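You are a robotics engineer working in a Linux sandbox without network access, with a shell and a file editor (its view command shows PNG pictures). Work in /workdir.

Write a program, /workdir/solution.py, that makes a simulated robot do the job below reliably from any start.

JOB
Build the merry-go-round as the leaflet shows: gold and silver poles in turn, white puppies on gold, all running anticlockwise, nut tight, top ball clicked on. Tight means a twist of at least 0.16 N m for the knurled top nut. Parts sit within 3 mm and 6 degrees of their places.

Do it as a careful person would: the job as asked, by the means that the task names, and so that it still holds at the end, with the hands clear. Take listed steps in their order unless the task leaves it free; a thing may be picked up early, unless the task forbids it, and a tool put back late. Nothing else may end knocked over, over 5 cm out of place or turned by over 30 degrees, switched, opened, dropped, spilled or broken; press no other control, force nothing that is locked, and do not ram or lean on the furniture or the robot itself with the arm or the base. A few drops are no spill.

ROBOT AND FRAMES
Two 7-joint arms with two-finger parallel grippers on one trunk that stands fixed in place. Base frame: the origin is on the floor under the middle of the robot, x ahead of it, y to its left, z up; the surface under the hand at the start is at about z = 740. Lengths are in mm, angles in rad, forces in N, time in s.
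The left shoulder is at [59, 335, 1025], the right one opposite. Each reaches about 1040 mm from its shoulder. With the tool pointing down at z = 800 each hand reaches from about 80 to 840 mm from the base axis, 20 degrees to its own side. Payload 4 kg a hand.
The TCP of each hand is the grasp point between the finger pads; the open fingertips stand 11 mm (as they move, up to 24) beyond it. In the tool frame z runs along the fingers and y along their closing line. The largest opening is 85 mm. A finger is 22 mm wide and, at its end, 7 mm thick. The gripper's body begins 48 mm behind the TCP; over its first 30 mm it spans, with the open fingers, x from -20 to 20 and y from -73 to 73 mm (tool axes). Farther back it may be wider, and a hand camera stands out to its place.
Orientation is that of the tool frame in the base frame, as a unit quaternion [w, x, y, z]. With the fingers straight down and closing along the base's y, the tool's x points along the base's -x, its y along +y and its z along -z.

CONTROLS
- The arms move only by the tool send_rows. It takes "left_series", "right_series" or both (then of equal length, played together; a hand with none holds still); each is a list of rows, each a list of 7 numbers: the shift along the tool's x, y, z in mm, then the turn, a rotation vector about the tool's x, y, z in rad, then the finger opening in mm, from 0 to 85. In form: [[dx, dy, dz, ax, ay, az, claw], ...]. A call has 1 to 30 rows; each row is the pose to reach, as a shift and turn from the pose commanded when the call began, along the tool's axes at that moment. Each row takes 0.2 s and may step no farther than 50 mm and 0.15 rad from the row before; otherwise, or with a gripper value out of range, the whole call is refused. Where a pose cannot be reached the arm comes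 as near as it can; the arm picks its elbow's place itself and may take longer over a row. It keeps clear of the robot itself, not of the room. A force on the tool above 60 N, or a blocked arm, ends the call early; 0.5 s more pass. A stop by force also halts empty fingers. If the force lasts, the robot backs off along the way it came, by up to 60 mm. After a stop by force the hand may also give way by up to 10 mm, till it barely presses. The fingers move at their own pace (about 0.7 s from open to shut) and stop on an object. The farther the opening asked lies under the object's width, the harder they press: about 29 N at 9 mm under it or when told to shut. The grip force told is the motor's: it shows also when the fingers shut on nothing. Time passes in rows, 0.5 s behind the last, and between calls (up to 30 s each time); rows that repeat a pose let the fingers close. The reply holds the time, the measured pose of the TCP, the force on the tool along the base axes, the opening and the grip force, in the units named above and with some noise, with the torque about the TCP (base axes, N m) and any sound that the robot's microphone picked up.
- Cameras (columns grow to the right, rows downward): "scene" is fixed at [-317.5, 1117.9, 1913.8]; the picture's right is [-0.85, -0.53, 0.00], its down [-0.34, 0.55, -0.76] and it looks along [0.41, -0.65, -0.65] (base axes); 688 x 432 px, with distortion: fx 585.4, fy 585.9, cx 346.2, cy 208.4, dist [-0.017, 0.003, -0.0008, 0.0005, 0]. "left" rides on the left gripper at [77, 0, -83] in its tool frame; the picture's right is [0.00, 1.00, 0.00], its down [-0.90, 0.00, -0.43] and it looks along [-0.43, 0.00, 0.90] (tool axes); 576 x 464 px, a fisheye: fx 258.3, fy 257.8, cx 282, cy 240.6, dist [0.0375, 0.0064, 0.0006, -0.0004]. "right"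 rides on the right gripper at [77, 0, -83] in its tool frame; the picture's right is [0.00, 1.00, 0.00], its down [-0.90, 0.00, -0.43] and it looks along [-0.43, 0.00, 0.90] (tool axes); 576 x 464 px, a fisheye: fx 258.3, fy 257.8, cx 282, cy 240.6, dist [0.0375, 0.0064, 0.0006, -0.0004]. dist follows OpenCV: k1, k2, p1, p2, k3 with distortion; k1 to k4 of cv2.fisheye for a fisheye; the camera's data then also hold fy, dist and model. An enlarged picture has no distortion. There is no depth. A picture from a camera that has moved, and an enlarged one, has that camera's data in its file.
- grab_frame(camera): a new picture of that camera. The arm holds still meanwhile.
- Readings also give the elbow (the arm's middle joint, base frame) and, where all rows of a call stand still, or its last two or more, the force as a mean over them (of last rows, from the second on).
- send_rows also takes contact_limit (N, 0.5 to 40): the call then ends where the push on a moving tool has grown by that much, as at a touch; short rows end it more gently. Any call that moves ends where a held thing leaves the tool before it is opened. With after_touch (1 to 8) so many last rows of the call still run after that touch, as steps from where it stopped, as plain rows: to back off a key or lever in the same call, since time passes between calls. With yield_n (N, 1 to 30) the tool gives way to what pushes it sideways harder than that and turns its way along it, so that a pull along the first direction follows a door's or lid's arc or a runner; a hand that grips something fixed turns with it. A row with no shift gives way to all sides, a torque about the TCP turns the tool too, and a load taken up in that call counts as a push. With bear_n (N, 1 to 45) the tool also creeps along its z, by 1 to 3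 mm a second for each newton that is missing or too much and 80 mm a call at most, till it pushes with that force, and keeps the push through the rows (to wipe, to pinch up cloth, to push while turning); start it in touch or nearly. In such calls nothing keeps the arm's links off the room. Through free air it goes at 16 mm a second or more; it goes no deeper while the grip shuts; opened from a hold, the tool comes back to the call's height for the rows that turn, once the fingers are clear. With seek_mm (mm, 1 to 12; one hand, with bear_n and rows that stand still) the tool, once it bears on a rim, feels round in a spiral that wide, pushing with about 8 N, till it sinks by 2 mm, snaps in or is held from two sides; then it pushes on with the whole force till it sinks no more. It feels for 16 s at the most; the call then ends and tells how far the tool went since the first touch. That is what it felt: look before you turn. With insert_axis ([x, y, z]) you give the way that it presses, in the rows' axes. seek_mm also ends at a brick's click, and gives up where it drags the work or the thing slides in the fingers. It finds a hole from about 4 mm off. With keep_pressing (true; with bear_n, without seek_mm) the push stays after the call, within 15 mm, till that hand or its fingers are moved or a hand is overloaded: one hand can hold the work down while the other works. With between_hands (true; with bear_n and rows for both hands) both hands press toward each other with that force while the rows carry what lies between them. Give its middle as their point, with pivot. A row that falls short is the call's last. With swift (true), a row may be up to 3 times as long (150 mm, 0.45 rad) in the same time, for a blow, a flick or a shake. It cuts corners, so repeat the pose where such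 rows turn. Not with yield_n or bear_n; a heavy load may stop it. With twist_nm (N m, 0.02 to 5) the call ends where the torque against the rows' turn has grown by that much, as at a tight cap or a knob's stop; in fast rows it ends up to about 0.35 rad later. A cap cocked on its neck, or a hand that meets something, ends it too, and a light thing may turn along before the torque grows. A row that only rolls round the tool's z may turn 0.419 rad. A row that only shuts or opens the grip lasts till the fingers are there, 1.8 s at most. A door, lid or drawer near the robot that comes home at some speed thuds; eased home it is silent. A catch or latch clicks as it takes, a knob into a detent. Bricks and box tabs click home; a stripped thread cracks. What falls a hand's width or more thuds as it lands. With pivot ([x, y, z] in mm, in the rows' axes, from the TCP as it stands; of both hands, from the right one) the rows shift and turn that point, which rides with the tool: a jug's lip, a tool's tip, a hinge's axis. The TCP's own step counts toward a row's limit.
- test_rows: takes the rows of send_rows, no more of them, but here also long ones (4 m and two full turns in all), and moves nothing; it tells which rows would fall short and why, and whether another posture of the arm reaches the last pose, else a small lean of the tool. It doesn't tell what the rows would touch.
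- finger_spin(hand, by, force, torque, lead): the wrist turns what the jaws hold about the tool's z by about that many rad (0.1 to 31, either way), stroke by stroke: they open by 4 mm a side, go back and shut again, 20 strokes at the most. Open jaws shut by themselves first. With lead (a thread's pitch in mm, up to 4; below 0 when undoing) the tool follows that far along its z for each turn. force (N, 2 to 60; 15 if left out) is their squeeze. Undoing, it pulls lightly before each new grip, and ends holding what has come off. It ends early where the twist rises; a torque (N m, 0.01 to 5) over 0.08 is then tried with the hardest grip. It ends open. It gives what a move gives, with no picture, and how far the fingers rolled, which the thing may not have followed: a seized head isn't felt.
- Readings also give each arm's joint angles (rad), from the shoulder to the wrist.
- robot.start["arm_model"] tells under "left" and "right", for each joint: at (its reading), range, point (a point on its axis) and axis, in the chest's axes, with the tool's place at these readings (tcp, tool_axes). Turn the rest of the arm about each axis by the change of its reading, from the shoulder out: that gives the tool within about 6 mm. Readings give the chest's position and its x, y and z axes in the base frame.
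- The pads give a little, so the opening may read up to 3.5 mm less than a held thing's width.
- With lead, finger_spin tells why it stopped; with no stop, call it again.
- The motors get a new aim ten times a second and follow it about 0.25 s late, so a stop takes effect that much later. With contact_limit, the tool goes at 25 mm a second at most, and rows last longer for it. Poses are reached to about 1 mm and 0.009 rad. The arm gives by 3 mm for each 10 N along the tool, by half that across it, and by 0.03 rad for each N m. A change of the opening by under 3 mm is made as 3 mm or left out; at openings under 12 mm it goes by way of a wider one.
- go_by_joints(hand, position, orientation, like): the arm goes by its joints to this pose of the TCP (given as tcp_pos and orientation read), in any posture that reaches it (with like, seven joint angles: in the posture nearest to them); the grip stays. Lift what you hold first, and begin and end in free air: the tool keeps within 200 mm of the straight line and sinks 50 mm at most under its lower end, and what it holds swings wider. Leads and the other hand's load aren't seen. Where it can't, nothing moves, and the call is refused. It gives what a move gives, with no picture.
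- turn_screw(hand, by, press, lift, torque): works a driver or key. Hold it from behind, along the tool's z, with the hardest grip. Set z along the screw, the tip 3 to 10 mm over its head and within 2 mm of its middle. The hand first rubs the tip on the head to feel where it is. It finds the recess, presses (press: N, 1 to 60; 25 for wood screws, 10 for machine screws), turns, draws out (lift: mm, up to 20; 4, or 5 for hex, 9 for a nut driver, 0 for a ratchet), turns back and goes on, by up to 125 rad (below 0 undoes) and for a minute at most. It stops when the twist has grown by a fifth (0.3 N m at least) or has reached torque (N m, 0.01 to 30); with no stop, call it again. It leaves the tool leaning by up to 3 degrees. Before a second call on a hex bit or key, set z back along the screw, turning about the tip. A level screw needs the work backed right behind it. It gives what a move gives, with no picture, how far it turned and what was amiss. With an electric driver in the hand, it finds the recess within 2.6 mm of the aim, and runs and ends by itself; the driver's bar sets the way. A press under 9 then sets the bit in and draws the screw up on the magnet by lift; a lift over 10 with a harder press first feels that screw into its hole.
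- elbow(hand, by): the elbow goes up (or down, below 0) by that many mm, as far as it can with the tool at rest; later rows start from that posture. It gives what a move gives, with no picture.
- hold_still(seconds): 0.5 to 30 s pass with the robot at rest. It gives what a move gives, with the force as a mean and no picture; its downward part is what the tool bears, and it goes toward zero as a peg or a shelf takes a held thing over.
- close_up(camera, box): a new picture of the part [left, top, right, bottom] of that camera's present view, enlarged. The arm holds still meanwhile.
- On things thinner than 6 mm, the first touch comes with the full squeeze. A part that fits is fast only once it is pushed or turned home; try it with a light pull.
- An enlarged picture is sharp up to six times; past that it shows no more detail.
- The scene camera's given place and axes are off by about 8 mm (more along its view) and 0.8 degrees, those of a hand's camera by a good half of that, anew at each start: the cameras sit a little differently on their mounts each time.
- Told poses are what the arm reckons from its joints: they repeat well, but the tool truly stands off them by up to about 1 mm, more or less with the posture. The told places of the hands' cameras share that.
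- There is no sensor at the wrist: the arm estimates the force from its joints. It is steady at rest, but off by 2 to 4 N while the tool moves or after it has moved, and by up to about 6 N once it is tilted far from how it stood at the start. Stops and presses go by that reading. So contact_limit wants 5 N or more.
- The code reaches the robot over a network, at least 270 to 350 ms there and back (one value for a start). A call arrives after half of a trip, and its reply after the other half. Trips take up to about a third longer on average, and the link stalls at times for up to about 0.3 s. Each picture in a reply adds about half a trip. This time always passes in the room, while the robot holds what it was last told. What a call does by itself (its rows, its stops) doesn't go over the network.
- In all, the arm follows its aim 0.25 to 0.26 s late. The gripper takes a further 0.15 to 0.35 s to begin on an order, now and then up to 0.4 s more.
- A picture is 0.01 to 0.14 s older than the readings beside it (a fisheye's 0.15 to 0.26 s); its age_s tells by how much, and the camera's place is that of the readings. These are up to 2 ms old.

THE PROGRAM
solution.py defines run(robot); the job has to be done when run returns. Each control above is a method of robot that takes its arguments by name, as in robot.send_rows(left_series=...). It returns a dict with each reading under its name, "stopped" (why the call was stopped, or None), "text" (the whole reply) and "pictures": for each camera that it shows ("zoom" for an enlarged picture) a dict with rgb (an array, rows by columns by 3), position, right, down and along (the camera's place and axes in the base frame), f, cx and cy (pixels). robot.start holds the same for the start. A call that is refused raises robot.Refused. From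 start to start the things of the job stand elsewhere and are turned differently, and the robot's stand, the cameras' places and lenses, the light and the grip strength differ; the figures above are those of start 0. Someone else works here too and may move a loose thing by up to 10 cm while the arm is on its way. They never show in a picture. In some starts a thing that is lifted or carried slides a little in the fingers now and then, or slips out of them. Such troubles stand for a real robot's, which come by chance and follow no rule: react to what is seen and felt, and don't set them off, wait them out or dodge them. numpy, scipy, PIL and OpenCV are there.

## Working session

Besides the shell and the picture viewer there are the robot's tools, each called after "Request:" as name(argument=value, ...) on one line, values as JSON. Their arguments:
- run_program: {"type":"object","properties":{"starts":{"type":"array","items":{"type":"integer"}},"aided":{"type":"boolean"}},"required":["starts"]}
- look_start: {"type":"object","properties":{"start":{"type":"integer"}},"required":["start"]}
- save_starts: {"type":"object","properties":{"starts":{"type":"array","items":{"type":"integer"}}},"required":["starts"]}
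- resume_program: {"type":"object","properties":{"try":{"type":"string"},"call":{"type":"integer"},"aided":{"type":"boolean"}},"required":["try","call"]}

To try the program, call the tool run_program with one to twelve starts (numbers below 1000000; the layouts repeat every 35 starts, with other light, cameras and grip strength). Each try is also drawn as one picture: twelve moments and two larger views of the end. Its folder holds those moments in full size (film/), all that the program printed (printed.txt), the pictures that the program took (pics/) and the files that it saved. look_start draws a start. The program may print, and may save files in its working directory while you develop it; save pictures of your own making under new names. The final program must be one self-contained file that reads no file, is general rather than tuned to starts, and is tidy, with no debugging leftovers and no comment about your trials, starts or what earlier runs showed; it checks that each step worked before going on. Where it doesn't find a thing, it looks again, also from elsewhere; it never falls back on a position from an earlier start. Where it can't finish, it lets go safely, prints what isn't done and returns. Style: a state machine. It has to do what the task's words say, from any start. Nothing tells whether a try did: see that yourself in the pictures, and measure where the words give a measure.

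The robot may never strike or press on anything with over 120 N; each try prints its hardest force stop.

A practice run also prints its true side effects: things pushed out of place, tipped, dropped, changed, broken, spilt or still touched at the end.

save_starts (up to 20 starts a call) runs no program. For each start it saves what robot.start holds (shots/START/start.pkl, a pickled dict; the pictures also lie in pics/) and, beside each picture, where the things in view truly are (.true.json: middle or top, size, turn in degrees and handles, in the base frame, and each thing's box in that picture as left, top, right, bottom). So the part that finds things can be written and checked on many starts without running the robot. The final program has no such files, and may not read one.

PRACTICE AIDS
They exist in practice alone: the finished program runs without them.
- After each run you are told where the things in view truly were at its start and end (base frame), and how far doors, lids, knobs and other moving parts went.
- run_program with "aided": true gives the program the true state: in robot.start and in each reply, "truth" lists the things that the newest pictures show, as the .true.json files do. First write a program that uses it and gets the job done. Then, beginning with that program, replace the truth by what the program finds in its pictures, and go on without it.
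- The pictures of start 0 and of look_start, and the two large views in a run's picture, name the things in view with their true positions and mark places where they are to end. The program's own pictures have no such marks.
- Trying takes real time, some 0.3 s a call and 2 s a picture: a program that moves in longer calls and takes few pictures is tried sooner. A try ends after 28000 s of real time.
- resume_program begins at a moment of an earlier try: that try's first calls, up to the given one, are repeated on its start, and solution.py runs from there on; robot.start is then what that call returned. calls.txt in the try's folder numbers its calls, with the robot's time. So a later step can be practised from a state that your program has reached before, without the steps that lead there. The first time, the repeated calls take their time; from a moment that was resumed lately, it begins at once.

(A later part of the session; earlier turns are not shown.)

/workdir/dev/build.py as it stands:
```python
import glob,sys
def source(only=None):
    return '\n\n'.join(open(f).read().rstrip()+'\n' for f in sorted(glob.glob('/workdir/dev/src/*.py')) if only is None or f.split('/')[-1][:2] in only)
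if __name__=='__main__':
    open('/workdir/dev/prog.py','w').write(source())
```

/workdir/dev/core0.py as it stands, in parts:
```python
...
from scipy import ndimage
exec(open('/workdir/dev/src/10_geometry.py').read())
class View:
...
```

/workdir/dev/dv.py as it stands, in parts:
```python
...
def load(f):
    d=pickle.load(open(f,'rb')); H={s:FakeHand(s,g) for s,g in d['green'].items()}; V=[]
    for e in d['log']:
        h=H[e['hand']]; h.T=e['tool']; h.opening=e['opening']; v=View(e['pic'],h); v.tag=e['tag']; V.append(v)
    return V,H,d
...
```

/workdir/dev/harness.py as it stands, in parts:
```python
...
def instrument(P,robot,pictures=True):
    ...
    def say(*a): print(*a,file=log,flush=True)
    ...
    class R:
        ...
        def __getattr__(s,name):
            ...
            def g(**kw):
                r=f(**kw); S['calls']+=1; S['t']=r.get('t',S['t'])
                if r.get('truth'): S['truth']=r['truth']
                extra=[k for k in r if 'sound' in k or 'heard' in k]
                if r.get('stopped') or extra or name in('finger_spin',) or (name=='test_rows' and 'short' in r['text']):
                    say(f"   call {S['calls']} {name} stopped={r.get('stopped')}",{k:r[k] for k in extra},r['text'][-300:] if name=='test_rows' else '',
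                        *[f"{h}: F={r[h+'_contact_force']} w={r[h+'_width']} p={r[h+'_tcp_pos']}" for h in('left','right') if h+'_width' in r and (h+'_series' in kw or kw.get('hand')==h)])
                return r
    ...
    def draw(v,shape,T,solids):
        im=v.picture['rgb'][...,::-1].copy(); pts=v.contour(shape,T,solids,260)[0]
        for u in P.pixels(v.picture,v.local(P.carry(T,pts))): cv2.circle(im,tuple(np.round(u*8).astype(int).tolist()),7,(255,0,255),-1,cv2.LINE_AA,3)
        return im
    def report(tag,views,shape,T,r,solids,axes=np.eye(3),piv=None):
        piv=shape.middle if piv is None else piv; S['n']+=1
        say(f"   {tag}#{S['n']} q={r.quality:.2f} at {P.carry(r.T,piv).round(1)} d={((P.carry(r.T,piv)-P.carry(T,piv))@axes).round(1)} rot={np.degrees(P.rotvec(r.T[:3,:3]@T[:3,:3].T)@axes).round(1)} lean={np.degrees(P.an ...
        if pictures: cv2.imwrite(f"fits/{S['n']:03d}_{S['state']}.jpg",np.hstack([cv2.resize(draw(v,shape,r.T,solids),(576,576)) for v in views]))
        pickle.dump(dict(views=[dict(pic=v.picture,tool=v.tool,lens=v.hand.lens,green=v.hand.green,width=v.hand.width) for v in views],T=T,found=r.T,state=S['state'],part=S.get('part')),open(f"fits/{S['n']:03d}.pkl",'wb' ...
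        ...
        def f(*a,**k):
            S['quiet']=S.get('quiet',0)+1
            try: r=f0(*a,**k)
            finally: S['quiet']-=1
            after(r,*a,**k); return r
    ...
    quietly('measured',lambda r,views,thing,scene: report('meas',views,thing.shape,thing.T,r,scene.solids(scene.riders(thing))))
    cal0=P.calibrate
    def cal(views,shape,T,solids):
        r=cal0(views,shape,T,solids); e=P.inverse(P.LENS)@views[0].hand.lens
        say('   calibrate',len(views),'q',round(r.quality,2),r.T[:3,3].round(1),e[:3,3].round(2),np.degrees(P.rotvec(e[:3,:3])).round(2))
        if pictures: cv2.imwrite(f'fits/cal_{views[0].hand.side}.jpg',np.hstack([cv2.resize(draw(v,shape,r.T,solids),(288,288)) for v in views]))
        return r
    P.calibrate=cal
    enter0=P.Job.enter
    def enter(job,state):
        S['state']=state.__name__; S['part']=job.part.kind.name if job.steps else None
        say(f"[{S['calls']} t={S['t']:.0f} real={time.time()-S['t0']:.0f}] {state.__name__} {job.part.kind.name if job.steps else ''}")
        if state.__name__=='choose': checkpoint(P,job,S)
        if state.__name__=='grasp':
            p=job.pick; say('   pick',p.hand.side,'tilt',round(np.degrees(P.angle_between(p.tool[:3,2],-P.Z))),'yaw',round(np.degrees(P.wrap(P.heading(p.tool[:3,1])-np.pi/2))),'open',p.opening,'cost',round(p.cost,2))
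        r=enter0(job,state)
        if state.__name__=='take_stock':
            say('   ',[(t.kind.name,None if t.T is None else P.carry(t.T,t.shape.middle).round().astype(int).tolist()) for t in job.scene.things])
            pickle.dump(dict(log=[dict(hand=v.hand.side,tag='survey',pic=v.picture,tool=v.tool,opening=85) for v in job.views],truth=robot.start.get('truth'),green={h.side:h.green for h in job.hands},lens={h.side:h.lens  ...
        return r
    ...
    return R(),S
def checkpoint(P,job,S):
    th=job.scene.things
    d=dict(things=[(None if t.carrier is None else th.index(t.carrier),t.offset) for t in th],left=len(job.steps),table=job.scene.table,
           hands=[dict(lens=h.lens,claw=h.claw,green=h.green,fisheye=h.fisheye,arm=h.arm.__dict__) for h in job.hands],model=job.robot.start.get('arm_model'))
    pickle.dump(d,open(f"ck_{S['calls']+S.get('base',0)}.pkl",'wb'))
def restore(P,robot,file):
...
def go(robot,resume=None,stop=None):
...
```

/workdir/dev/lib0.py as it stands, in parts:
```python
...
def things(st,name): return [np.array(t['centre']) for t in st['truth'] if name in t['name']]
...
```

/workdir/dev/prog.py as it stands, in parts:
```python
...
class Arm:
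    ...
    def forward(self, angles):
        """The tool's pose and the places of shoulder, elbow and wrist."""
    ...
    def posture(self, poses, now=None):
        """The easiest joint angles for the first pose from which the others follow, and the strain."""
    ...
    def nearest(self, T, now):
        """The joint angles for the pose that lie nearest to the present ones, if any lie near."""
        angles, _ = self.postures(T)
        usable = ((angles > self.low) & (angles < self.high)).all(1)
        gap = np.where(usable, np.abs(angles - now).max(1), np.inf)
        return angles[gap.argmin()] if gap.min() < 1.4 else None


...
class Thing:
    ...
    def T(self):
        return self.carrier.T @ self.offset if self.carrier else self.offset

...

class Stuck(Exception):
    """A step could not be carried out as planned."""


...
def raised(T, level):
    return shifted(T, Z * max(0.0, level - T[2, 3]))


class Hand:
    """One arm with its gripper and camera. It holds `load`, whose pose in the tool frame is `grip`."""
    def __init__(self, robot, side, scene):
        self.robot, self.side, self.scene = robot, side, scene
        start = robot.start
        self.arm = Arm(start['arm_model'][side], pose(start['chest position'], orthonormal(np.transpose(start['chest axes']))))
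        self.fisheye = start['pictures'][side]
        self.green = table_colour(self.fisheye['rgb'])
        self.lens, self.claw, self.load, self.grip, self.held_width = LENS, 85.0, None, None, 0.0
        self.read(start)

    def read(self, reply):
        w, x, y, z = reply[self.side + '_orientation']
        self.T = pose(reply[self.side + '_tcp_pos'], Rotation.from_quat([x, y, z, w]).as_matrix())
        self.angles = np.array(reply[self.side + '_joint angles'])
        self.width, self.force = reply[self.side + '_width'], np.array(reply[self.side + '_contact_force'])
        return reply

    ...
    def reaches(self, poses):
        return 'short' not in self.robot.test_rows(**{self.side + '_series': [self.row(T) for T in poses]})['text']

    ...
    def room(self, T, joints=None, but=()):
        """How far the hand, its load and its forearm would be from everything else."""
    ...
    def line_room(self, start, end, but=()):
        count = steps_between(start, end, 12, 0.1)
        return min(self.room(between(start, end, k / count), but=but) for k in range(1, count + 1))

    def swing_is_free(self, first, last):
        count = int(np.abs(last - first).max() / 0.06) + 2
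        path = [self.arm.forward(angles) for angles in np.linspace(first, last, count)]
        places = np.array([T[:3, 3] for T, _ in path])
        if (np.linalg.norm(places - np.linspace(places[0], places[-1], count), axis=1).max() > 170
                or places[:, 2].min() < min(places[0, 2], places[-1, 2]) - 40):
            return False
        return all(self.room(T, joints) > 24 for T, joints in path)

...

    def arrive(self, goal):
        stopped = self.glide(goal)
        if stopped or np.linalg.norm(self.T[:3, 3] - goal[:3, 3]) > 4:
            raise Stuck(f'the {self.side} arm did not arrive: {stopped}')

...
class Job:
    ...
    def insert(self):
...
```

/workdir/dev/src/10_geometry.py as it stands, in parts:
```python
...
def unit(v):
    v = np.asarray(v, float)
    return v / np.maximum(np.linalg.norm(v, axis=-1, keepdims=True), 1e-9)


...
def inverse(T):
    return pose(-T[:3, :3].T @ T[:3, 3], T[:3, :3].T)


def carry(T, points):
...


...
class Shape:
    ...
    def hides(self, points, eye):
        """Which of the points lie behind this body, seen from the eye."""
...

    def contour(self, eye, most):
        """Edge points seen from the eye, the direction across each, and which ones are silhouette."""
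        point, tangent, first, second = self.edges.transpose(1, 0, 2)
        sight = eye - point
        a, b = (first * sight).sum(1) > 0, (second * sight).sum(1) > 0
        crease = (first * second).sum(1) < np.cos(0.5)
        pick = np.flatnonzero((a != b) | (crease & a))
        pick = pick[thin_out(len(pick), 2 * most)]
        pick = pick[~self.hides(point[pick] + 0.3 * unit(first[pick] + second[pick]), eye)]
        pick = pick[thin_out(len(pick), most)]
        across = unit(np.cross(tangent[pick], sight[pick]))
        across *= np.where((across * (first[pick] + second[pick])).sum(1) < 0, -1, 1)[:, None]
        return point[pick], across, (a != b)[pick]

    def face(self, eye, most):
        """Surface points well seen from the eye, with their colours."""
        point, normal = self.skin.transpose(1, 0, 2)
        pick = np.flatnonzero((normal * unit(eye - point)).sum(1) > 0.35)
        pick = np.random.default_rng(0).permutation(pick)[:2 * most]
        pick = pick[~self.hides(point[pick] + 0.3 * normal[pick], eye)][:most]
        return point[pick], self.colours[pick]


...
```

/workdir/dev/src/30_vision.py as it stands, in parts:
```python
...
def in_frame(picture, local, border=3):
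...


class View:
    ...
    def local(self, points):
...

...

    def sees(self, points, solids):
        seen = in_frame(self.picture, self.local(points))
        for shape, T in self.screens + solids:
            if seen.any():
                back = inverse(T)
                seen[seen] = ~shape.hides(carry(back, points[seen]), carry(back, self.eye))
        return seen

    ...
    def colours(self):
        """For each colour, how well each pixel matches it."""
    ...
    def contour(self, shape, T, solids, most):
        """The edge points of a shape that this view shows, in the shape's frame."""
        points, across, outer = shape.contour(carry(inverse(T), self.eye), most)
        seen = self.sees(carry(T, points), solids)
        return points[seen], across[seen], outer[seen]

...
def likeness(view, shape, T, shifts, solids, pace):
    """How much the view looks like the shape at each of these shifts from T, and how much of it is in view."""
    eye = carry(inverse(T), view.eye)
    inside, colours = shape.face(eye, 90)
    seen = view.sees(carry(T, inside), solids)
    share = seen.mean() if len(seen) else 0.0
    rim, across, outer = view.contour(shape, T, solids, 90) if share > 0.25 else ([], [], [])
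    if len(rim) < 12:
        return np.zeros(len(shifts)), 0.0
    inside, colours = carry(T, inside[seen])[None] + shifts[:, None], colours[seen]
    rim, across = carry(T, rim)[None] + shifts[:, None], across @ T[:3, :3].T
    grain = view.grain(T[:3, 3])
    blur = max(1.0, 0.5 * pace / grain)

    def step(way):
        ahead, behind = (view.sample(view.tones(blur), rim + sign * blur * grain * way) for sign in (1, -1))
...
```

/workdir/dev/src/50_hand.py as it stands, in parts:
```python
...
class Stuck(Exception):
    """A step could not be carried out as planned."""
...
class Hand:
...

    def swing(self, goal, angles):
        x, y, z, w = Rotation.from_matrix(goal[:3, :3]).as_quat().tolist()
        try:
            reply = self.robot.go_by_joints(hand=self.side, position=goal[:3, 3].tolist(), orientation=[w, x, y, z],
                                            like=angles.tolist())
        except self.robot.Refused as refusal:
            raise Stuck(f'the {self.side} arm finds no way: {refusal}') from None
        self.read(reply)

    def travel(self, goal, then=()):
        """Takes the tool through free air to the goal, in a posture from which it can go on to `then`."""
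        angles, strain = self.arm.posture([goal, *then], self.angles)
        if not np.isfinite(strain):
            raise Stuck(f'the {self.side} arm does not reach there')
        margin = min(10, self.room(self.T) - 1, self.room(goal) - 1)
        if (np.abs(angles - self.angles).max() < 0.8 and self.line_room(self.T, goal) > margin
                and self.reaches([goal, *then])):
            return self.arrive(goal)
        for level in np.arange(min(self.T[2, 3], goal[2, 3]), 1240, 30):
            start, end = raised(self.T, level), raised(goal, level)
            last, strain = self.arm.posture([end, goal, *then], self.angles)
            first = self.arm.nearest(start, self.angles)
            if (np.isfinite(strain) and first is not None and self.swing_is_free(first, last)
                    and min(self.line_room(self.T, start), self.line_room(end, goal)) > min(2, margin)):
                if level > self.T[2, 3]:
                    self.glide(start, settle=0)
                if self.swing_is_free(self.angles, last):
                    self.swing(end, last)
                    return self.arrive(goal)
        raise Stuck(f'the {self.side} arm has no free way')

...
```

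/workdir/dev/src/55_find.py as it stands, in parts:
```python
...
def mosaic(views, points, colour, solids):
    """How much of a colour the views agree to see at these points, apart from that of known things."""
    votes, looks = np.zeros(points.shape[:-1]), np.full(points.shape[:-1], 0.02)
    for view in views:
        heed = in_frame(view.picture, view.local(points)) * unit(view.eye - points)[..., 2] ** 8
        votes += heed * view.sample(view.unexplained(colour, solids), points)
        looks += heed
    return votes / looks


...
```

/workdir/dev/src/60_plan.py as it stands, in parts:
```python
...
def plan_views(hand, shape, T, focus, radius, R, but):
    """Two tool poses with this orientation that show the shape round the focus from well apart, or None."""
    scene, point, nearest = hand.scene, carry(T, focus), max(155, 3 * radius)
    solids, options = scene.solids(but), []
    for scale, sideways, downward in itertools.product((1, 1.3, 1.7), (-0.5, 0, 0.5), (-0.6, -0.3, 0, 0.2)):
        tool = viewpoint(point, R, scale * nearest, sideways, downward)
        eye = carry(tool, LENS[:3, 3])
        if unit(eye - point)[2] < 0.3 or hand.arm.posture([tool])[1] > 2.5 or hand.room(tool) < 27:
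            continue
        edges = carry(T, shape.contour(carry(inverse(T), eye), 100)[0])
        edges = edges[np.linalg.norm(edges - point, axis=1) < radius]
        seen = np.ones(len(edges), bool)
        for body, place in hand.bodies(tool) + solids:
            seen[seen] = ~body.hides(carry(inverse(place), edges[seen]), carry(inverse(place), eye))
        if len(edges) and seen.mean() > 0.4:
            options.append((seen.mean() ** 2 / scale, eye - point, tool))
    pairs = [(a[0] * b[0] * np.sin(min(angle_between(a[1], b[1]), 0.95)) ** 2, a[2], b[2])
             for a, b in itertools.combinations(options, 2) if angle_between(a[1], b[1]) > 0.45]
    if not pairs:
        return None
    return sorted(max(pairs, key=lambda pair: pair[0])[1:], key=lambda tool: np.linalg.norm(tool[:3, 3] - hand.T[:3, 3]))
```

```bash
cd /workdir; cat runs/010_start7/log.txt; tail -8 runs/010_start7/calls.txt | cut -c1-260; ls runs/010_start7 runs/010_start7/film; cat dev/mont.py
```

```text
[0 t=0 real=0] choose drum
[0 t=0 real=1] inspect drum
   meas#1 q=0.99 at [ 419.  -101.6  780. ] d=[-0.5 -1.   0.1] rot=[-0.   0.   7.9] lean=0.0
[9 t=347 real=17] grasp drum
   pick left tilt 38 yaw -82 open 60 cost 1.54
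   fit#2 q=0.99 at [ 419.  -101.7  780.1] d=[ 0.1 -0.1  0.1] rot=[-0.  0. -0.] lean=0.0
   held#3 q=0.95 at [ 419.4 -102.5  822.1] d=[ 0.2 -0.5  0.6] rot=[0.3 0.3 0. ] lean=0.4
[17 t=360 real=28] aim drum
   fit#4 q=0.96 at [595.6  51.5 940.6] d=[-0.2  0.2  0.4] rot=[-0.  0.  0.] lean=0.0
[24 t=369 real=37] insert drum
   held#5 q=0.94 at [595.3  51.5 984.3] d=[-0.3  0.4 -4.2] rot=[-0.6 -0.5 -0. ] lean=0.8
[31 t=385 real=58] release drum
[33 t=390 real=61] check drum
   fit#6 q=0.99 at [595.4  51.3 821.8] d=[-0.3 -0.3 -0.8] rot=[-0.2 -0.  -0.2] lean=0.2
[34 t=390 real=62] choose spacer
[36 t=395 real=65] inspect spacer
   meas#7 q=0.86 at [ 418.9 -157.5  773.8] d=[-0.4 -0.8 -0.4] rot=[-0.  -0.   6.7] lean=0.0
[43 t=411 real=76] grasp spacer
   pick right tilt 36 yaw -53 open 36 cost 1.38
   fit#8 q=0.99 at [ 419.  -157.4  773.7] d=[ 0.1  0.1 -0.1] rot=[-0. -0.  0.] lean=0.0
   held#9 q=0.97 at [ 419.5 -157.   817.3] d=[0.7 0.2 0.2] rot=[ 0.4  0.5 -0. ] lean=0.6
[51 t=425 real=86] aim spacer
191 414.7 s go_by_joints
192 416.3 s send_rows
193 416.6 s close_up
194 419.4 s send_rows
195 421.1 s send_rows
196 422.9 s send_rows
197 425.1 s send_rows
198 425.5 s close_up
runs/010_start7:
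calls.txt
ck_147.pkl
ck_181.pkl
film
film.png
fits
log.txt
pics
printed.txt
solution.py

runs/010_start7/film:
00_0s.png
01_23s.png
02_45s.png
03_83s.png
04_99s.png
05_135s.png
06_161s.png
07_213s.png
08_259s.png
09_305s.png
10_378s.png
11_427s.png
import cv2,sys,numpy as np
def mont(files,cols,out,scale=1,crop=None):
    ims=[]
    for f in files:
        im=cv2.imread(f)
        if crop: im=im[crop[1]:crop[3],crop[0]:crop[2]]
        im=cv2.resize(im,None,fx=scale,fy=scale,interpolation=cv2.INTER_CUBIC if scale>1 else cv2.INTER_AREA)
        cv2.putText(im,f.split('/')[1] if 'shots' in f else f.split('/')[-1],(5,18),0,0.6,(0,255,255),2)
        ims.append(im)
    h=max(i.shape[0] for i in ims); w=max(i.shape[1] for i in ims)
    rows=(len(ims)+cols-1)//cols
    M=np.zeros((rows*h,cols*w,3),np.uint8)
    for k,i in enumerate(ims):
        M[k//cols*h:k//cols*h+i.shape[0],k%cols*w:k%cols*w+i.shape[1]]=i
    cv2.imwrite(out,M)
if __name__=='__main__':
    mont(sys.argv[4:],int(sys.argv[2]),sys.argv[1],float(sys.argv[3]))
```

```bash
cd /workdir/dev; python3 - <<'E'
p='harness.py'; s=open(p).read()
s=s.replace("                r=f(**kw); S['calls']+=1; S['t']=r.get('t',S['t'])\n","""                try: r=f(**kw)
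                except robot.Refused as e:
                    say('   REFUSED',name,e,{k:np.round(v,3).tolist() if k!='hand' else v for k,v in kw.items() if 'series' not in k},'from',S.get('q',{}).get(kw.get('hand'))); raise
                S['calls']+=1; S['t']=r.get('t',S['t'])
                if 'left_width' in r: S['q']={h:(r[h+'_joint angles'],r[h+'_tcp_pos']) for h in('left','right')}
""")
s=s.replace("""say(f"[{S['calls']} t=""","""say(f"[{S['calls']+S.get('base',0)} t=""").replace("""say(f"   call {S['calls']} {name}""","""say(f"   call {S['calls']+S.get('base',0)} {name}""")
open(p,'w').write(s)
E
cat > ../solution.py <<'E'
import sys; sys.path.insert(0,'/workdir/dev')
import harness
def run(robot): harness.go(robot,resume='/workdir/runs/010_start7/ck_181.pkl',stop=lambda job,state: len(job.steps)<=2)
E
```

```text
(no output)
```

Request:
resume_program(try="010_start7", call=181)

```text
start 7: the program ran to its end; ended at 426 s after 18 calls; force stops 0; side effects: ride column is still touched; picture: runs/011_start7/film.png
truly, at the start (base frame, mm): round red base middle [596.0, 51.0, 847.0], turned -168.0 degrees; white bearing ring middle [419.0, -204.0, 762.0], turned -90.0 degrees; teal turntable middle [593.0, 310.0, 772.0], turned -90.0 degrees; gold pole middle [473.0, -95.0, 806.0], turned -90.0 degrees; white wooden puppy middle [467.0, 387.0, 777.0], turned -90.0 degrees; silver pole middle [473.0, -133.0, 806.0], turned -90.0 degrees; brown wooden puppy middle [467.0, 309.0, 777.0], turned -90.0 degrees; gold pole middle [473.0, -209.0, 806.0], turned -90.0 degrees; white wooden puppy middle [467.0, 231.0, 777.0], turned -90.0 degrees; silver pole middle [473.0, -171.0, 806.0], turned -90.0 degrees; brown wooden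 puppy middle [415.0, 387.0, 777.0], turned -90.0 degrees; gold pole middle [473.0, -247.0, 806.0], turned -90.0 degrees; white wooden puppy middle [415.0, 309.0, 777.0], turned -90.0 degrees; silver pole middle [473.0, -285.0, 806.0], turned -90.0 degrees; brown wooden puppy middle [415.0, 231.0, 777.0], turned -90.0 degrees; striped drum middle [419.0, -102.0, 780.0], turned -90.0 degrees
truly, at the end (base frame, mm): round red base middle [596.0, 51.0, 847.0], turned -168.0 degrees; teal turntable middle [596.0, 51.0, 786.0], turned -164.0 degrees; gold pole middle [473.0, -95.0, 806.0], turned -90.0 degrees; white wooden puppy middle [467.0, 387.0, 777.0], turned -90.0 degrees; silver pole middle [473.0, -133.0, 806.0], turned -90.0 degrees; brown wooden puppy middle [467.0, 309.0, 777.0], turned -90.0 degrees; gold pole middle [473.0, -209.0, 806.0], turned -90.0 degrees; white wooden puppy middle [467.0, 231.0, 777.0], turned -90.0 degrees; silver pole middle [473.0, -171.0, 806.0], turned -90.0 degrees; brown wooden puppy middle [415.0, 387.0, 777.0], turned -90.0 degrees; gold pole middle [473.0, -247.0, 806.0], turned -90.0 degrees; white wooden puppy middle [415.0, 309.0, 777.0], turned -90.0 degrees; silver pole middle [473.0, -285.0, 806.0], turned -90.0 degrees; striped drum middle [595.0, 51.0, 822.0], turned -72.0 degrees; yellow column middle [420.0, -157.0, 814.0], turned -90.0 degrees; striped canopy middle [591.0, -172.0, 782.0], turned -90.0 degrees
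aim: the right arm finds no way: it found no way there; nothing moved
left 17 t 424.7 real 26
```

```bash
cd /workdir; cat runs/011_start7/log.txt; python3 -c "
import pickle;d=pickle.load(open('shots/7/start.pkl','rb'));print(d['arm_model']['right']['range'])"
```

```text
[181 t=0 real=0] choose spacer
[183 t=394 real=4] inspect spacer
   meas#1 q=0.86 at [ 418.8 -157.1  774. ] d=[-0.5 -0.5 -0.3] rot=[-0.  -0.   6.7] lean=0.0
[190 t=410 real=14] grasp spacer
   pick right tilt 36 yaw -53 open 36 cost 1.38
   fit#2 q=0.99 at [ 418.7 -157.2  773.9] d=[-0.1 -0.1 -0.1] rot=[-0. -0. -0.] lean=0.0
   held#3 q=0.95 at [ 419.7 -156.2  817.6] d=[ 0.6  0.2 -0. ] rot=[0.2 0.5 0. ] lean=0.6
[198 t=425 real=24] aim spacer
   REFUSED go_by_joints it found no way there; nothing moved {'hand': 'right', 'position': [532.358, 96.54, 1049.46], 'orientation': [0.221, -0.671, 0.672, 0.224], 'like': [0.266, 0.6, -0.391, 1.252, -0.38, 1.003, -1.973]} from ([0.375, 0.853, -0.841, 1.967, 1.197, 1.363, 0.297], [414.4, -150.3, 833.1])
[[-3.05433, 3.05433], [-2.19911, 2.19911], [-3.05433, 3.05433], [0.03491, 2.53073], [-3.05433, 3.05433], [-2.04204, 2.04204], [-3.05433, 3.05433]]
```

```bash
cd /workdir/dev; python3 - <<'E'
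p='src/50_hand.py'; s=open(p).read()
old=s[s.index("    def swing(self, goal, angles):"):s.index("    def travel(self")]
new='''    def swing(self, goal, angles, splits=2):
        """Goes by the joints to the goal; in halves, if the robot finds no way at one go."""
        x, y, z, w = Rotation.from_matrix(goal[:3, :3]).as_quat().tolist()
        try:
            self.read(self.robot.go_by_joints(hand=self.side, position=goal[:3, 3].tolist(), orientation=[w, x, y, z],
                                              like=angles.tolist()))
        except self.robot.Refused:
            if not splits:
                raise Stuck(f'the {self.side} arm finds no way') from None
            halfway = (self.angles + angles) / 2
            self.swing(self.arm.forward(halfway)[0], halfway, splits - 1)
            self.swing(goal, angles, splits - 1)

'''
s=s.replace(old,new); open(p,'w').write(s)
E
python3 build.py
```

```text
(no output)
```

Request:
resume_program(try="010_start7", call=181)

```text
start 7: the program ran to its end; ended at 491 s after 58 calls; force stops 0; side effects: ride pole4 is still touched; picture: runs/012_start7/film.png
truly, at the start (base frame, mm): round red base middle [596.0, 51.0, 847.0], turned -168.0 degrees; white bearing ring middle [419.0, -204.0, 762.0], turned -90.0 degrees; teal turntable middle [593.0, 310.0, 772.0], turned -90.0 degrees; gold pole middle [473.0, -95.0, 806.0], turned -90.0 degrees; white wooden puppy middle [467.0, 387.0, 777.0], turned -90.0 degrees; silver pole middle [473.0, -133.0, 806.0], turned -90.0 degrees; brown wooden puppy middle [467.0, 309.0, 777.0], turned -90.0 degrees; gold pole middle [473.0, -209.0, 806.0], turned -90.0 degrees; white wooden puppy middle [467.0, 231.0, 777.0], turned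 -90.0 degrees; silver pole middle [473.0, -171.0, 806.0], turned -90.0 degrees; brown wooden puppy middle [415.0, 387.0, 777.0], turned -90.0 degrees; gold pole middle [473.0, -247.0, 806.0], turned -90.0 degrees; white wooden puppy middle [415.0, 309.0, 777.0], turned -90.0 degrees; silver pole middle [473.0, -285.0, 806.0], turned -90.0 degrees; brown wooden puppy middle [415.0, 231.0, 777.0], turned -90.0 degrees; striped drum middle [419.0, -102.0, 780.0], turned -90.0 degrees
truly, at the end (base frame, mm): round red base middle [596.0, 51.0, 847.0], turned -168.0 degrees; teal turntable middle [596.0, 51.0, 786.0], turned -164.0 degrees; gold pole middle [473.0, -95.0, 806.0], turned -90.0 degrees; white wooden puppy middle [467.0, 387.0, 777.0], turned -90.0 degrees; silver pole middle [473.0, -133.0, 806.0], turned -90.0 degrees; brown wooden puppy middle [467.0, 309.0, 777.0], turned -90.0 degrees; gold pole middle [473.0, -209.0, 806.0], turned -90.0 degrees; white wooden puppy middle [467.0, 231.0, 777.0], turned -90.0 degrees; silver pole middle [473.0, -171.0, 806.0], turned -90.0 degrees; brown wooden puppy middle [415.0, 387.0, 777.0], turned -90.0 degrees; gold pole middle [557.0, 89.0, 914.0], turned -45.0 degrees; white wooden puppy middle [415.0, 309.0, 777.0], turned -90.0 degrees; silver pole middle [473.0, -285.0, 806.0], turned -90.0 degrees; brown wooden puppy middle [415.0, 231.0, 777.0], turned -90.0 degrees; striped drum middle [595.0, 51.0, 822.0], turned -72.0 degrees; yellow column middle [596.0, 51.0, 860.0], turned 55.0 degrees
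insert: the right arm has no free way
left 16 t 490.4 real 91
```

```bash
cd /workdir; cat runs/012_start7/log.txt
```

```text
[181 t=0 real=0] choose spacer
[183 t=394 real=4] inspect spacer
   meas#1 q=0.87 at [ 418.8 -157.5  773.8] d=[-0.6 -0.8 -0.4] rot=[-0.  -0.   6.8] lean=0.0
[190 t=411 real=16] grasp spacer
   pick right tilt 36 yaw -53 open 36 cost 1.38
   fit#2 q=1.00 at [ 418.9 -157.3  773.7] d=[ 0.2  0.2 -0.1] rot=[-0. -0.  0.] lean=0.0
   held#3 q=0.98 at [ 419.8 -157.2  816.5] d=[0.6 0.2 0.2] rot=[0.3 0.5 0. ] lean=0.6
[198 t=425 real=26] aim spacer
   REFUSED go_by_joints it found no way there; nothing moved {'hand': 'right', 'position': [532.318, 96.508, 1049.45], 'orientation': [0.221, -0.671, 0.672, 0.224], 'like': [0.265, 0.599, -0.392, 1.253, -0.381, 1.002, -1.973]} from ([0.374, 0.855, -0.841, 1.967, 1.196, 1.363, 0.298], [414.6, -151.4, 832.3])
   fit#4 q=0.93 at [594.4  51.6 939. ] d=[ 0.2  0.1 -1.5] rot=[0. 0. 0.] lean=0.0
[205 t=439 real=39] insert spacer
   held#5 q=0.98 at [594.5  52.  984.4] d=[-0.   0.1 -0.1] rot=[-0.2 -0.3 -0. ] lean=0.3
[213 t=455 real=58] release spacer
[215 t=459 real=61] check spacer
   fit#6 q=1.00 at [594.8  51.8 859.3] d=[ 0.4  0.1 -0.4] rot=[ 0.3 -0.   0. ] lean=0.4
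[216 t=459 real=62] choose gold pole
[216 t=459 real=62] inspect gold pole
   meas#7 q=0.97 at [ 471.8 -246.5  805.4] d=[-1.6 -1.   0.6] rot=[ 0.1 -0.1  0.6] lean=0.2
[223 t=468 real=70] grasp gold pole
   pick right tilt 0 yaw 91 open 20 cost 0.51
   fit#8 q=0.96 at [ 471.7 -246.5  805.4] d=[-0.1 -0.  -0. ] rot=[-0.  0. -0.] lean=0.2
   held#9 q=0.93 at [ 470.6 -246.2  882.6] d=[-0.6 -0.  -0. ] rot=[ 0.2 -0.2 -0. ] lean=0.5
[231 t=481 real=80] aim gold pole
   fit#10 q=0.72 at [596.9  52.8 785.4] d=[ 0.4 -0.8 -0.2] rot=[ 0.1 -0.1  1.5] lean=0.1
[238 t=490 real=91] insert gold pole
```

```bash
cd /workdir/dev; python3 - <<'E'
p='harness.py'; s=open(p).read()
s=s.replace("    enter0=P.Job.enter\n","""    travel0=P.Hand.travel
    def travel(hand,goal,then=()):
        try: return travel0(hand,goal,then)
        except P.Stuck as e:
            f=f"stuck_{S['calls']+S.get('base',0)}.pkl"; say('   travel stuck',e,f)
            checkpoint(P,S['job'],S,f,dict(side=hand.side,goal=goal,then=then)); raise
    P.Hand.travel=travel
    enter0=P.Job.enter
""")
s=s.replace("        S['state']=state.__name__;","        S['job']=job; S['state']=state.__name__;")
s=s.replace("def checkpoint(P,job,S):","def checkpoint(P,job,S,file=None,extra=None):")
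s=s.replace("""    pickle.dump(d,open(f"ck_""","""    d['extra']=extra; d['now']=[dict(T=h.T,angles=h.angles,width=h.width,grip=h.grip,load=None if h.load is None else th.index(h.load)) for h in job.hands]
    d['chest']={k:job.robot.start[k] for k in('chest position','chest axes')}
    pickle.dump(d,open(file or f"ck_""")
s+='''
def offline(file):
    import prog as P
    d=pickle.load(open(file,'rb'))
    class R: start=dict(pickle.load(open('/workdir/shots/0/start.pkl','rb')),**d['chest'])
    job=restore(P,R(),file)
    for h,e in zip(job.hands,d['now']): h.T,h.angles,h.width,h.grip=e['T'],e['angles'],e['width'],e['grip']; h.load=None if e['load'] is None else job.scene.things[e['load']]
    return job,d['extra']
'''
open(p,'w').write(s)
E
cat > ../solution.py <<'E'
import sys; sys.path.insert(0,'/workdir/dev')
import harness
def run(robot): harness.go(robot,resume='/workdir/runs/012_start7/ck_216.pkl',stop=lambda job,state: len(job.steps)<=2)
E
```

```text
(no output)
```

Request:
resume_program(try="012_start7", call=216)

```text
start 7: the program ran to its end; ended at 490 s after 22 calls; force stops 0; side effects: ride pole4 is still touched; picture: runs/013_start7/film.png
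truly, at the start (base frame, mm): round red base middle [596.0, 51.0, 847.0], turned -168.0 degrees; white bearing ring middle [419.0, -204.0, 762.0], turned -90.0 degrees; teal turntable middle [593.0, 310.0, 772.0], turned -90.0 degrees; gold pole middle [473.0, -95.0, 806.0], turned -90.0 degrees; white wooden puppy middle [467.0, 387.0, 777.0], turned -90.0 degrees; silver pole middle [473.0, -133.0, 806.0], turned -90.0 degrees; brown wooden puppy middle [467.0, 309.0, 777.0], turned -90.0 degrees; gold pole middle [473.0, -209.0, 806.0], turned -90.0 degrees; white wooden puppy middle [467.0, 231.0, 777.0], turned -90.0 degrees; silver pole middle [473.0, -171.0, 806.0], turned -90.0 degrees; brown wooden puppy middle [415.0, 387.0, 777.0], turned -90.0 degrees; gold pole middle [473.0, -247.0, 806.0], turned -90.0 degrees; white wooden puppy middle [415.0, 309.0, 777.0], turned -90.0 degrees; silver pole middle [473.0, -285.0, 806.0], turned -90.0 degrees; brown wooden puppy middle [415.0, 231.0, 777.0], turned -90.0 degrees; striped drum middle [419.0, -102.0, 780.0], turned -90.0 degrees
truly, at the end (base frame, mm): round red base middle [596.0, 51.0, 847.0], turned -168.0 degrees; teal turntable middle [596.0, 51.0, 786.0], turned -164.0 degrees; gold pole middle [473.0, -95.0, 806.0], turned -90.0 degrees; white wooden puppy middle [467.0, 387.0, 777.0], turned -90.0 degrees; silver pole middle [473.0, -133.0, 806.0], turned -90.0 degrees; brown wooden puppy middle [467.0, 309.0, 777.0], turned -90.0 degrees; gold pole middle [473.0, -209.0, 806.0], turned -90.0 degrees; white wooden puppy middle [467.0, 231.0, 777.0], turned -90.0 degrees; silver pole middle [473.0, -171.0, 806.0], turned -90.0 degrees; brown wooden puppy middle [415.0, 387.0, 777.0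], turned -90.0 degrees; gold pole middle [558.0, 89.0, 916.0], turned -45.0 degrees; white wooden puppy middle [415.0, 309.0, 777.0], turned -90.0 degrees; silver pole middle [473.0, -285.0, 806.0], turned -90.0 degrees; brown wooden puppy middle [415.0, 231.0, 777.0], turned -90.0 degrees; striped drum middle [595.0, 51.0, 822.0], turned -72.0 degrees; yellow column middle [596.0, 51.0, 860.0], turned 55.0 degrees
insert: the right arm has no free way
left 16 t 489.6 real 27
```

```bash
cd /workdir/dev; cat ../runs/013_start7/log.txt; cat > t5.py <<'E'
import harness,glob,sys
from prog import *
job,e=harness.offline(sorted(glob.glob(sys.argv[1]))[0]); h=job.hands[e['side']=='right']; goal=e['goal']; then=e['then']
print(h.T.round(2),goal.round(2),h.angles,h.room(h.T),h.room(goal))
for level in np.arange(min(h.T[2,3],goal[2,3]),1240,30):
    start,end=raised(h.T,level),raised(goal,level); last,st=h.arm.posture([end,goal,*then],h.angles); first=h.arm.nearest(start,h.angles)
    print(round(level),round(st,2),first is not None and h.swing_is_free(first,last),round(h.line_room(h.T,start),1),round(h.line_room(end,goal),1),last.round(2),round(h.room(start),1),round(h.room(end),1))
E
python3 t5.py '../runs/013_start7/stuck*'
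```

```text
[216 t=0 real=0] choose gold pole
[216 t=0 real=1] inspect gold pole
   meas#1 q=0.96 at [ 471.9 -246.6  805.7] d=[-1.5 -1.1  0.9] rot=[ 0.1 -0.1  0.8] lean=0.2
[223 t=468 real=8] grasp gold pole
   pick right tilt 0 yaw 91 open 20 cost 0.51
   fit#2 q=0.96 at [ 471.8 -246.5  805.7] d=[-0.1  0.1  0. ] rot=[-0.  0. -0.] lean=0.2
   held#3 q=0.94 at [ 471.6 -246.6  882.7] d=[-0.6 -0.1 -0. ] rot=[ 0.1 -0.2 -0. ] lean=0.4
[231 t=480 real=17] aim gold pole
   fit#4 q=0.73 at [596.4  52.6 785.8] d=[-0.1 -1.   0.2] rot=[ 0.1 -0.1  1.9] lean=0.2
[238 t=490 real=27] insert gold pole
   travel stuck the right arm has no free way stuck_238.pkl
[[ 7.100e-01 -7.000e-01 -0.000e+00  5.566e+02]
 [-7.000e-01 -7.100e-01  0.000e+00  8.980e+01]
 [-0.000e+00 -0.000e+00 -1.000e+00  9.667e+02]
 [ 0.000e+00  0.000e+00  0.000e+00  1.000e+00]] [[ 6.9000e-01 -7.2000e-01 -0.0000e+00  6.4089e+02]
 [-7.2000e-01 -6.9000e-01  0.0000e+00  6.7700e+00]
 [-0.0000e+00  0.0000e+00 -1.0000e+00  9.0244e+02]
 [ 0.0000e+00  0.0000e+00  0.0000e+00  1.0000e+00]] [ 0.578  0.958 -0.436  0.641  0.351  1.587 -1.614] 30 11.5906982421875
902 0.96 False 30 11.6 [ 0.42  1.05 -0.41  0.63  0.35  1.5  -1.46] 30 11.6
932 1.14 False 30 11.6 [ 0.43  1.04 -0.41  0.55  0.35  1.59 -1.45] 30 30
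962 1.52 False 30 11.6 [ 0.45  1.04 -0.4   0.44  0.34  1.69 -1.43] 30 30
992 inf False 30 11.6 [0. 0. 0. 0. 0. 0. 0.] 30 30
1022 inf False 30 11.6 [0. 0. 0. 0. 0. 0. 0.] 30 30
1052 inf False 30 11.6 [0. 0. 0. 0. 0. 0. 0.] 30 30
1082 inf False 30 11.6 [0. 0. 0. 0. 0. 0. 0.] 30 30
1112 inf False 30 11.6 [0. 0. 0. 0. 0. 0. 0.] 30 30
1142 inf False 30 11.6 [0. 0. 0. 0. 0. 0. 0.] 30 30
1172 inf False 30 11.6 [0. 0. 0. 0. 0. 0. 0.] 30 30
1202 inf False 30 11.6 [0. 0. 0. 0. 0. 0. 0.] 30 30
1232 inf False 30 11.6 [0. 0. 0. 0. 0. 0. 0.] 30 30
```

```bash
cd /workdir/dev; python3 - <<'E'
p='src/50_hand.py'; s=open(p).read()
old=s[s.index("    def travel(self"):s.index("    def arrive(self")]
new='''    def gates(self, T, then=()):
        """For ever higher levels, the highest pose over T up to there that the arm can get to in a straight line."""
        least, gate = min(2, self.room(T) - 1), T
        for level in np.arange(780, 1240, 30):
            higher = raised(T, level)
            if (level > T[2, 3] and np.isfinite(self.arm.posture([higher, T, *then])[1])
                    and self.line_room(gate, higher) > least):
                gate = higher
            yield gate

    def route(self, first, last, detours):
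        """Postures that lead freely from the first to the last, straight or by way of one more; or None."""
        if self.swing_is_free(first, last):
            return [last]
        for spread in np.linspace(0.1, 0.5, detours):
            via = (first + last) / 2 + spread * self.dice.normal(size=7) * [1, 1, 0.6, 1, 0.6, 1, 0]
            T, joints = self.arm.forward(via)
            if ((via > self.arm.low + 0.15) & (via < self.arm.high - 0.15)).all() and T[2, 2] < -0.5 and joints[1, 2] > 1080:
                if self.room(T, joints) > 28 and self.swing_is_free(first, via) and self.swing_is_free(via, last):
                    return [via, last]
        return None

    def travel(self, goal, then=()):
        """Takes the tool through free air to the goal, in a posture from which it can go on to `then`."""
        angles, strain = self.arm.posture([goal, *then], self.angles)
        if not np.isfinite(strain):
            raise Stuck(f'the {self.side} arm does not reach there')
        margin = min(10, self.room(self.T) - 1, self.room(goal) - 1)
        if (np.abs(angles - self.angles).max() < 0.8 and self.line_room(self.T, goal) > margin
                and self.reaches([goal, *then])):
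            return self.arrive(goal)
        tried = None
        for detours in (0, 25):
            for start, end in zip(self.gates(self.T), self.gates(goal, then)):
                if tried == (start[2, 3], end[2, 3]) or min(self.room(start), self.room(end)) < SWING_ROOM:
                    continue
                tried = start[2, 3], end[2, 3]
                last = self.arm.posture([end, goal, *then], self.angles)[0]
                first = self.arm.nearest(start, self.angles)
                if first is None or not self.route(first, last, detours):
                    continue
                if start[2, 3] > self.T[2, 3]:
                    self.glide(start, settle=0)
                route = self.route(self.angles, last, 4 * detours)
                if route:
                    for via in route[:-1]:
                        self.swing(self.arm.forward(via)[0], via)
                    self.swing(end, last)
                    return self.arrive(goal)
        raise Stuck(f'the {self.side} arm has no free way')

'''
s=s.replace(old,new)
s=s.replace("self.room(T, joints) > 24 for","self.room(T, joints) > SWING_ROOM for")
s=s.replace("class Stuck(Exception):","SWING_ROOM = 22.0\n\n\nclass Stuck(Exception):")
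s=s.replace("        self.read(start)\n","        self.dice = np.random.default_rng(0)\n        self.read(start)\n")
open(p,'w').write(s)
E
python3 build.py; cat > t5.py <<'E'
import harness,glob,sys,time
from prog import *
job,e=harness.offline(sorted(glob.glob(sys.argv[1]))[0]); h=job.hands[e['side']=='right']; goal=e['goal']; then=e['then']
def glide(T,**k): print('glide',T[:3,3].round()); h.T=T; h.angles=h.arm.nearest(T,h.angles)
def swing(T,a): print('swing',T[:3,3].round(),a.round(2)); h.T=T; h.angles=a
h.glide=glide; h.swing=swing; h.reaches=lambda p:True
t=time.time(); h.travel(goal,then); print(time.time()-t)
E
python3 t5.py '../runs/013_start7/stuck*'
```

```text
swing [ 648.  112. 1071.] [ 0.5   0.85 -0.4   0.59  0.28  1.34 -1.53]
swing [641.   7. 930.] [ 0.43  1.04 -0.41  0.56  0.35  1.58 -1.45]
glide [641.   7. 902.]
0.4698035717010498
```

View /workdir/runs/013_start7/fits/004_aim.jpg

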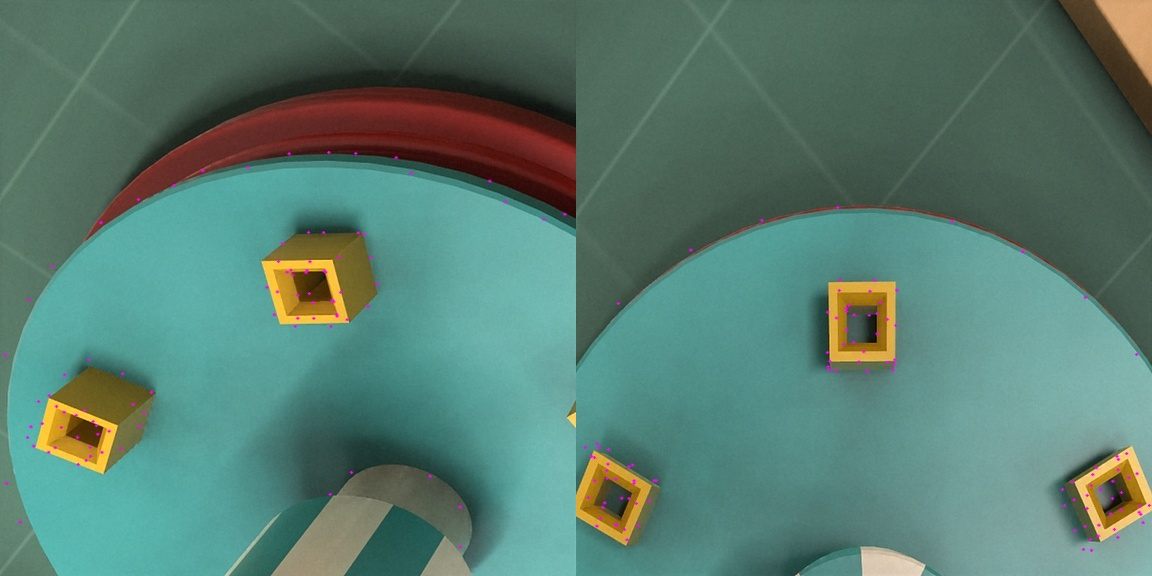

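```bash
cd /workdir/dev; python3 - <<'E'
p='src/10_geometry.py'; s=open(p).read()
s=s.replace('''    def contour(self, eye, most):
        """Edge points seen from the eye, the direction across each, and which ones are silhouette."""''','''    def contour(self, eye, most, wanted):
        """Wanted edge points seen from the eye, the direction across each, and which ones are silhouette."""''')
s=s.replace('''        pick = np.flatnonzero((a != b) | (crease & a))
''','''        pick = np.flatnonzero((a != b) | (crease & a))
        pick = pick[wanted(point[pick])]
''')
s=s.replace('''    def face(self, eye, most):
        """Surface points well seen from the eye, with their colours."""
        point, normal = self.skin.transpose(1, 0, 2)
        pick = np.flatnonzero((normal * unit(eye - point)).sum(1) > 0.35)
        pick = np.random.default_rng(0).permutation(pick)[:2 * most]
        pick = pick[~self.hides(point[pick] + 0.3 * normal[pick], eye)][:most]
        return point[pick], self.colours[pick]
''','''    def face(self, eye, most, wanted):
        """Wanted surface points well seen from the eye, their colours, and which share of all they stand for."""
        point, normal = self.skin.transpose(1, 0, 2)
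        facing = np.flatnonzero((normal * unit(eye - point)).sum(1) > 0.35)
        pick = np.random.default_rng(0).permutation(facing[wanted(point[facing])])
        share, pick = len(pick) / max(len(facing), 1), pick[:2 * most]
        pick = pick[~self.hides(point[pick] + 0.3 * normal[pick], eye)][:most]
        return point[pick], self.colours[pick], share
''')
open(p,'w').write(s)
p='src/30_vision.py'; s=open(p).read()
s=s.replace('''    def sees(self, points, solids):
        seen = in_frame(self.picture, self.local(points))
''','''    def frames(self, points):
        return in_frame(self.picture, self.local(points))

    def sees(self, points, solids):
        seen = self.frames(points)
''')
s=s.replace("shape.contour(carry(inverse(T), self.eye), most)","shape.contour(carry(inverse(T), self.eye), most, lambda points: self.frames(carry(T, points)))")
s=s.replace('''    inside, colours = shape.face(eye, 90)
    seen = view.sees(carry(T, inside), solids)
    share = seen.mean() if len(seen) else 0.0
    rim, across, outer = view.contour(shape, T, solids, 90) if share > 0.25 else ([], [], [])
''','''    inside, colours, share = shape.face(eye, 90, lambda points: view.frames(carry(T, points)))
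    seen = view.sees(carry(T, inside), solids)
    share *= seen.sum() / max(len(seen), 1)
    rim, across, outer = view.contour(shape, T, solids, 90) if share > 0.1 else ([], [], [])
''')
open(p,'w').write(s)
p='src/55_find.py'; s=open(p).read()
s=s.replace("in_frame(view.picture, view.local(points)) *","view.frames(points) *")
open(p,'w').write(s)
p='src/60_plan.py'; s=open(p).read()
s=s.replace('''        edges = carry(T, shape.contour(carry(inverse(T), eye), 100)[0])
        edges = edges[np.linalg.norm(edges - point, axis=1) < radius]
''','''        edges = carry(T, shape.contour(carry(inverse(T), eye), 60, lambda p: np.linalg.norm(p - focus, axis=1) < radius)[0])
''')
open(p,'w').write(s)
p='harness.py'; s=open(p).read()
s=s.replace("cv2.resize(draw(v,shape,r.T,solids),(576,576))","cv2.resize(draw(v,shape,r.T,solids),(576,464))")
s=s.replace("cv2.resize(draw(v,shape,r.T,solids),(288,288))","cv2.resize(draw(v,shape,r.T,solids),(288,232))")
open(p,'w').write(s)
E
python3 build.py; python3 -c "
import pickle;d=pickle.load(open('../runs/013_start7/fits/004.pkl','rb'));print([(v['pic']['rgb'].shape,v['pic']['f'],v['pic'].get('fy')) for v in d['views']])"
```

```text
[((576, 576, 3), 1192.6, None), ((576, 576, 3), 1058.3, None)]
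```

Request:
resume_program(try="012_start7", call=216)

```text
start 7: the program ran to its end; ended at 587 s after 81 calls; force stops 0; side effects: none; picture: runs/014_start7/film.png
truly, at the start (base frame, mm): round red base middle [596.0, 51.0, 847.0], turned -168.0 degrees; white bearing ring middle [419.0, -204.0, 762.0], turned -90.0 degrees; teal turntable middle [593.0, 310.0, 772.0], turned -90.0 degrees; gold pole middle [473.0, -95.0, 806.0], turned -90.0 degrees; white wooden puppy middle [467.0, 387.0, 777.0], turned -90.0 degrees; silver pole middle [473.0, -133.0, 806.0], turned -90.0 degrees; brown wooden puppy middle [467.0, 309.0, 777.0], turned -90.0 degrees; gold pole middle [473.0, -209.0, 806.0], turned -90.0 degrees; white wooden puppy middle [467.0, 231.0, 777.0], turned -90.0 degrees; silver pole middle [473.0, -171.0, 806.0], turned -90.0 degrees; brown wooden puppy middle [415.0, 387.0, 777.0], turned -90.0 degrees; gold pole middle [473.0, -247.0, 806.0], turned -90.0 degrees; white wooden puppy middle [415.0, 309.0, 777.0], turned -90.0 degrees; silver pole middle [473.0, -285.0, 806.0], turned -90.0 degrees; brown wooden puppy middle [415.0, 231.0, 777.0], turned -90.0 degrees; striped drum middle [419.0, -102.0, 780.0], turned -90.0 degrees
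truly, at the end (base frame, mm): round red base middle [596.0, 51.0, 847.0], turned -168.0 degrees; teal turntable middle [595.0, 51.0, 786.0], turned -164.0 degrees; gold pole middle [473.0, -95.0, 806.0], turned -90.0 degrees; white wooden puppy middle [467.0, 387.0, 777.0], turned -90.0 degrees; silver pole middle [473.0, -133.0, 806.0], turned -90.0 degrees; brown wooden puppy middle [467.0, 309.0, 777.0], turned -90.0 degrees; gold pole middle [473.0, -210.0, 806.0], turned -89.0 degrees; white wooden puppy middle [467.0, 231.0, 777.0], turned -90.0 degrees; silver pole middle [473.0, -171.0, 806.0], turned -90.0 degrees; brown wooden puppy middle [415.0, 387.0, 777.0], turned -90.0 degrees; gold pole middle [641.0, 6.0, 827.0], turned -44.0 degrees; white wooden puppy middle [415.0, 309.0, 777.0], turned -90.0 degrees; silver pole middle [658.0, 68.0, 827.0], turned -74.0 degrees; brown wooden puppy middle [415.0, 231.0, 777.0], turned -90.0 degrees; striped drum middle [595.0, 51.0, 822.0], turned -72.0 degrees; yellow column middle [595.0, 51.0, 860.0], turned 54.0 degrees
grasp: the lift was stopped
left 14 t 586.5 real 118
```

```bash
cd /workdir/dev; cat ../runs/014_start7/log.txt
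```

```text
[216 t=0 real=0] choose gold pole
[216 t=0 real=1] inspect gold pole
   meas#1 q=0.98 at [ 471.9 -246.5  805.8] d=[-1.6 -1.   1.1] rot=[ 0.2 -0.2 -0.4] lean=0.3
[222 t=467 real=8] grasp gold pole
   pick right tilt 0 yaw 90 open 20 cost 0.67
   fit#2 q=0.93 at [ 472.1 -246.5  805.8] d=[ 0.2 -0.1 -0. ] rot=[0. 0. 0.] lean=0.3
   held#3 q=0.95 at [ 471.5 -247.4  882.2] d=[-0.5 -0.1 -0.1] rot=[ 0.2 -0.  -0. ] lean=0.6
[230 t=480 real=18] aim gold pole
   fit#4 q=0.72 at [596.7  53.1 785.1] d=[ 0.2 -0.6 -0.5] rot=[0.1 0.  1.7] lean=0.1
[237 t=489 real=29] insert gold pole
   held#5 q=0.99 at [641.7   7.2 887.1] d=[-0.  -0.1 -0. ] rot=[ 0.1 -0.2  0. ] lean=0.4
[245 t=504 real=44] release gold pole
[247 t=507 real=48] check gold pole
   fit#6 q=1.00 at [641.1   6.9 825.7] d=[0.2 0.2 0.2] rot=[-0.   0.   0.3] lean=0.1
[248 t=507 real=49] choose silver pole
[248 t=507 real=49] inspect silver pole
   meas#7 q=0.94 at [ 471.9 -284.4  806.3] d=[-1.6 -0.9  1.6] rot=[ 0.1 -0.1 -0.1] lean=0.1
[255 t=520 real=59] grasp silver pole
   pick right tilt 28 yaw 90 open 20 cost 0.6
   fit#8 q=0.97 at [ 471.8 -284.3  806.4] d=[-0.1  0.1  0.1] rot=[ 0.  0. -0.] lean=0.1
   held#9 q=0.94 at [ 470.9 -284.8  883.5] d=[-0.6  0.  -0. ] rot=[ 0.1 -0.1 -0. ] lean=0.4
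[263 t=532 real=68] aim silver pole
   fit#10 q=0.95 at [594.9  51.7 784.7] d=[ 0.1 -1.4 -0.5] rot=[0.1 0.1 2.3] lean=0.2
[271 t=545 real=82] insert silver pole
   held#11 q=0.93 at [656.7  69.7 887.1] d=[-0.1  0.   0. ] rot=[ 0.1 -0.1  0. ] lean=0.5
[278 t=555 real=93] release silver pole
[280 t=558 real=97] check silver pole
   fit#12 q=0.96 at [656.1  69.1 826.3] d=[-0.3 -0.1  1.1] rot=[-0.   0.2 -0.7] lean=0.3
[281 t=558 real=98] choose gold pole
[281 t=558 real=98] inspect gold pole
   meas#13 q=0.97 at [ 472.  -208.7  805.5] d=[-1.5 -1.2  0.8] rot=[ 0.1 -0.1  0.1] lean=0.2
[289 t=572 real=108] grasp gold pole
   pick right tilt 28 yaw 90 open 20 cost 2.11
   fit#14 q=0.92 at [ 472.1 -208.7  805.5] d=[ 0.2 -0.  -0. ] rot=[0. 0. 0.] lean=0.2
   call 297 send_rows stopped=stopped in row 6 (right hand): the held thing left the tool; the commanded pose is now the measured one {}  right: F=[2.2, -2.9, -0.1] w=0.0 p=[471.9, -201.8, 894.8]
```

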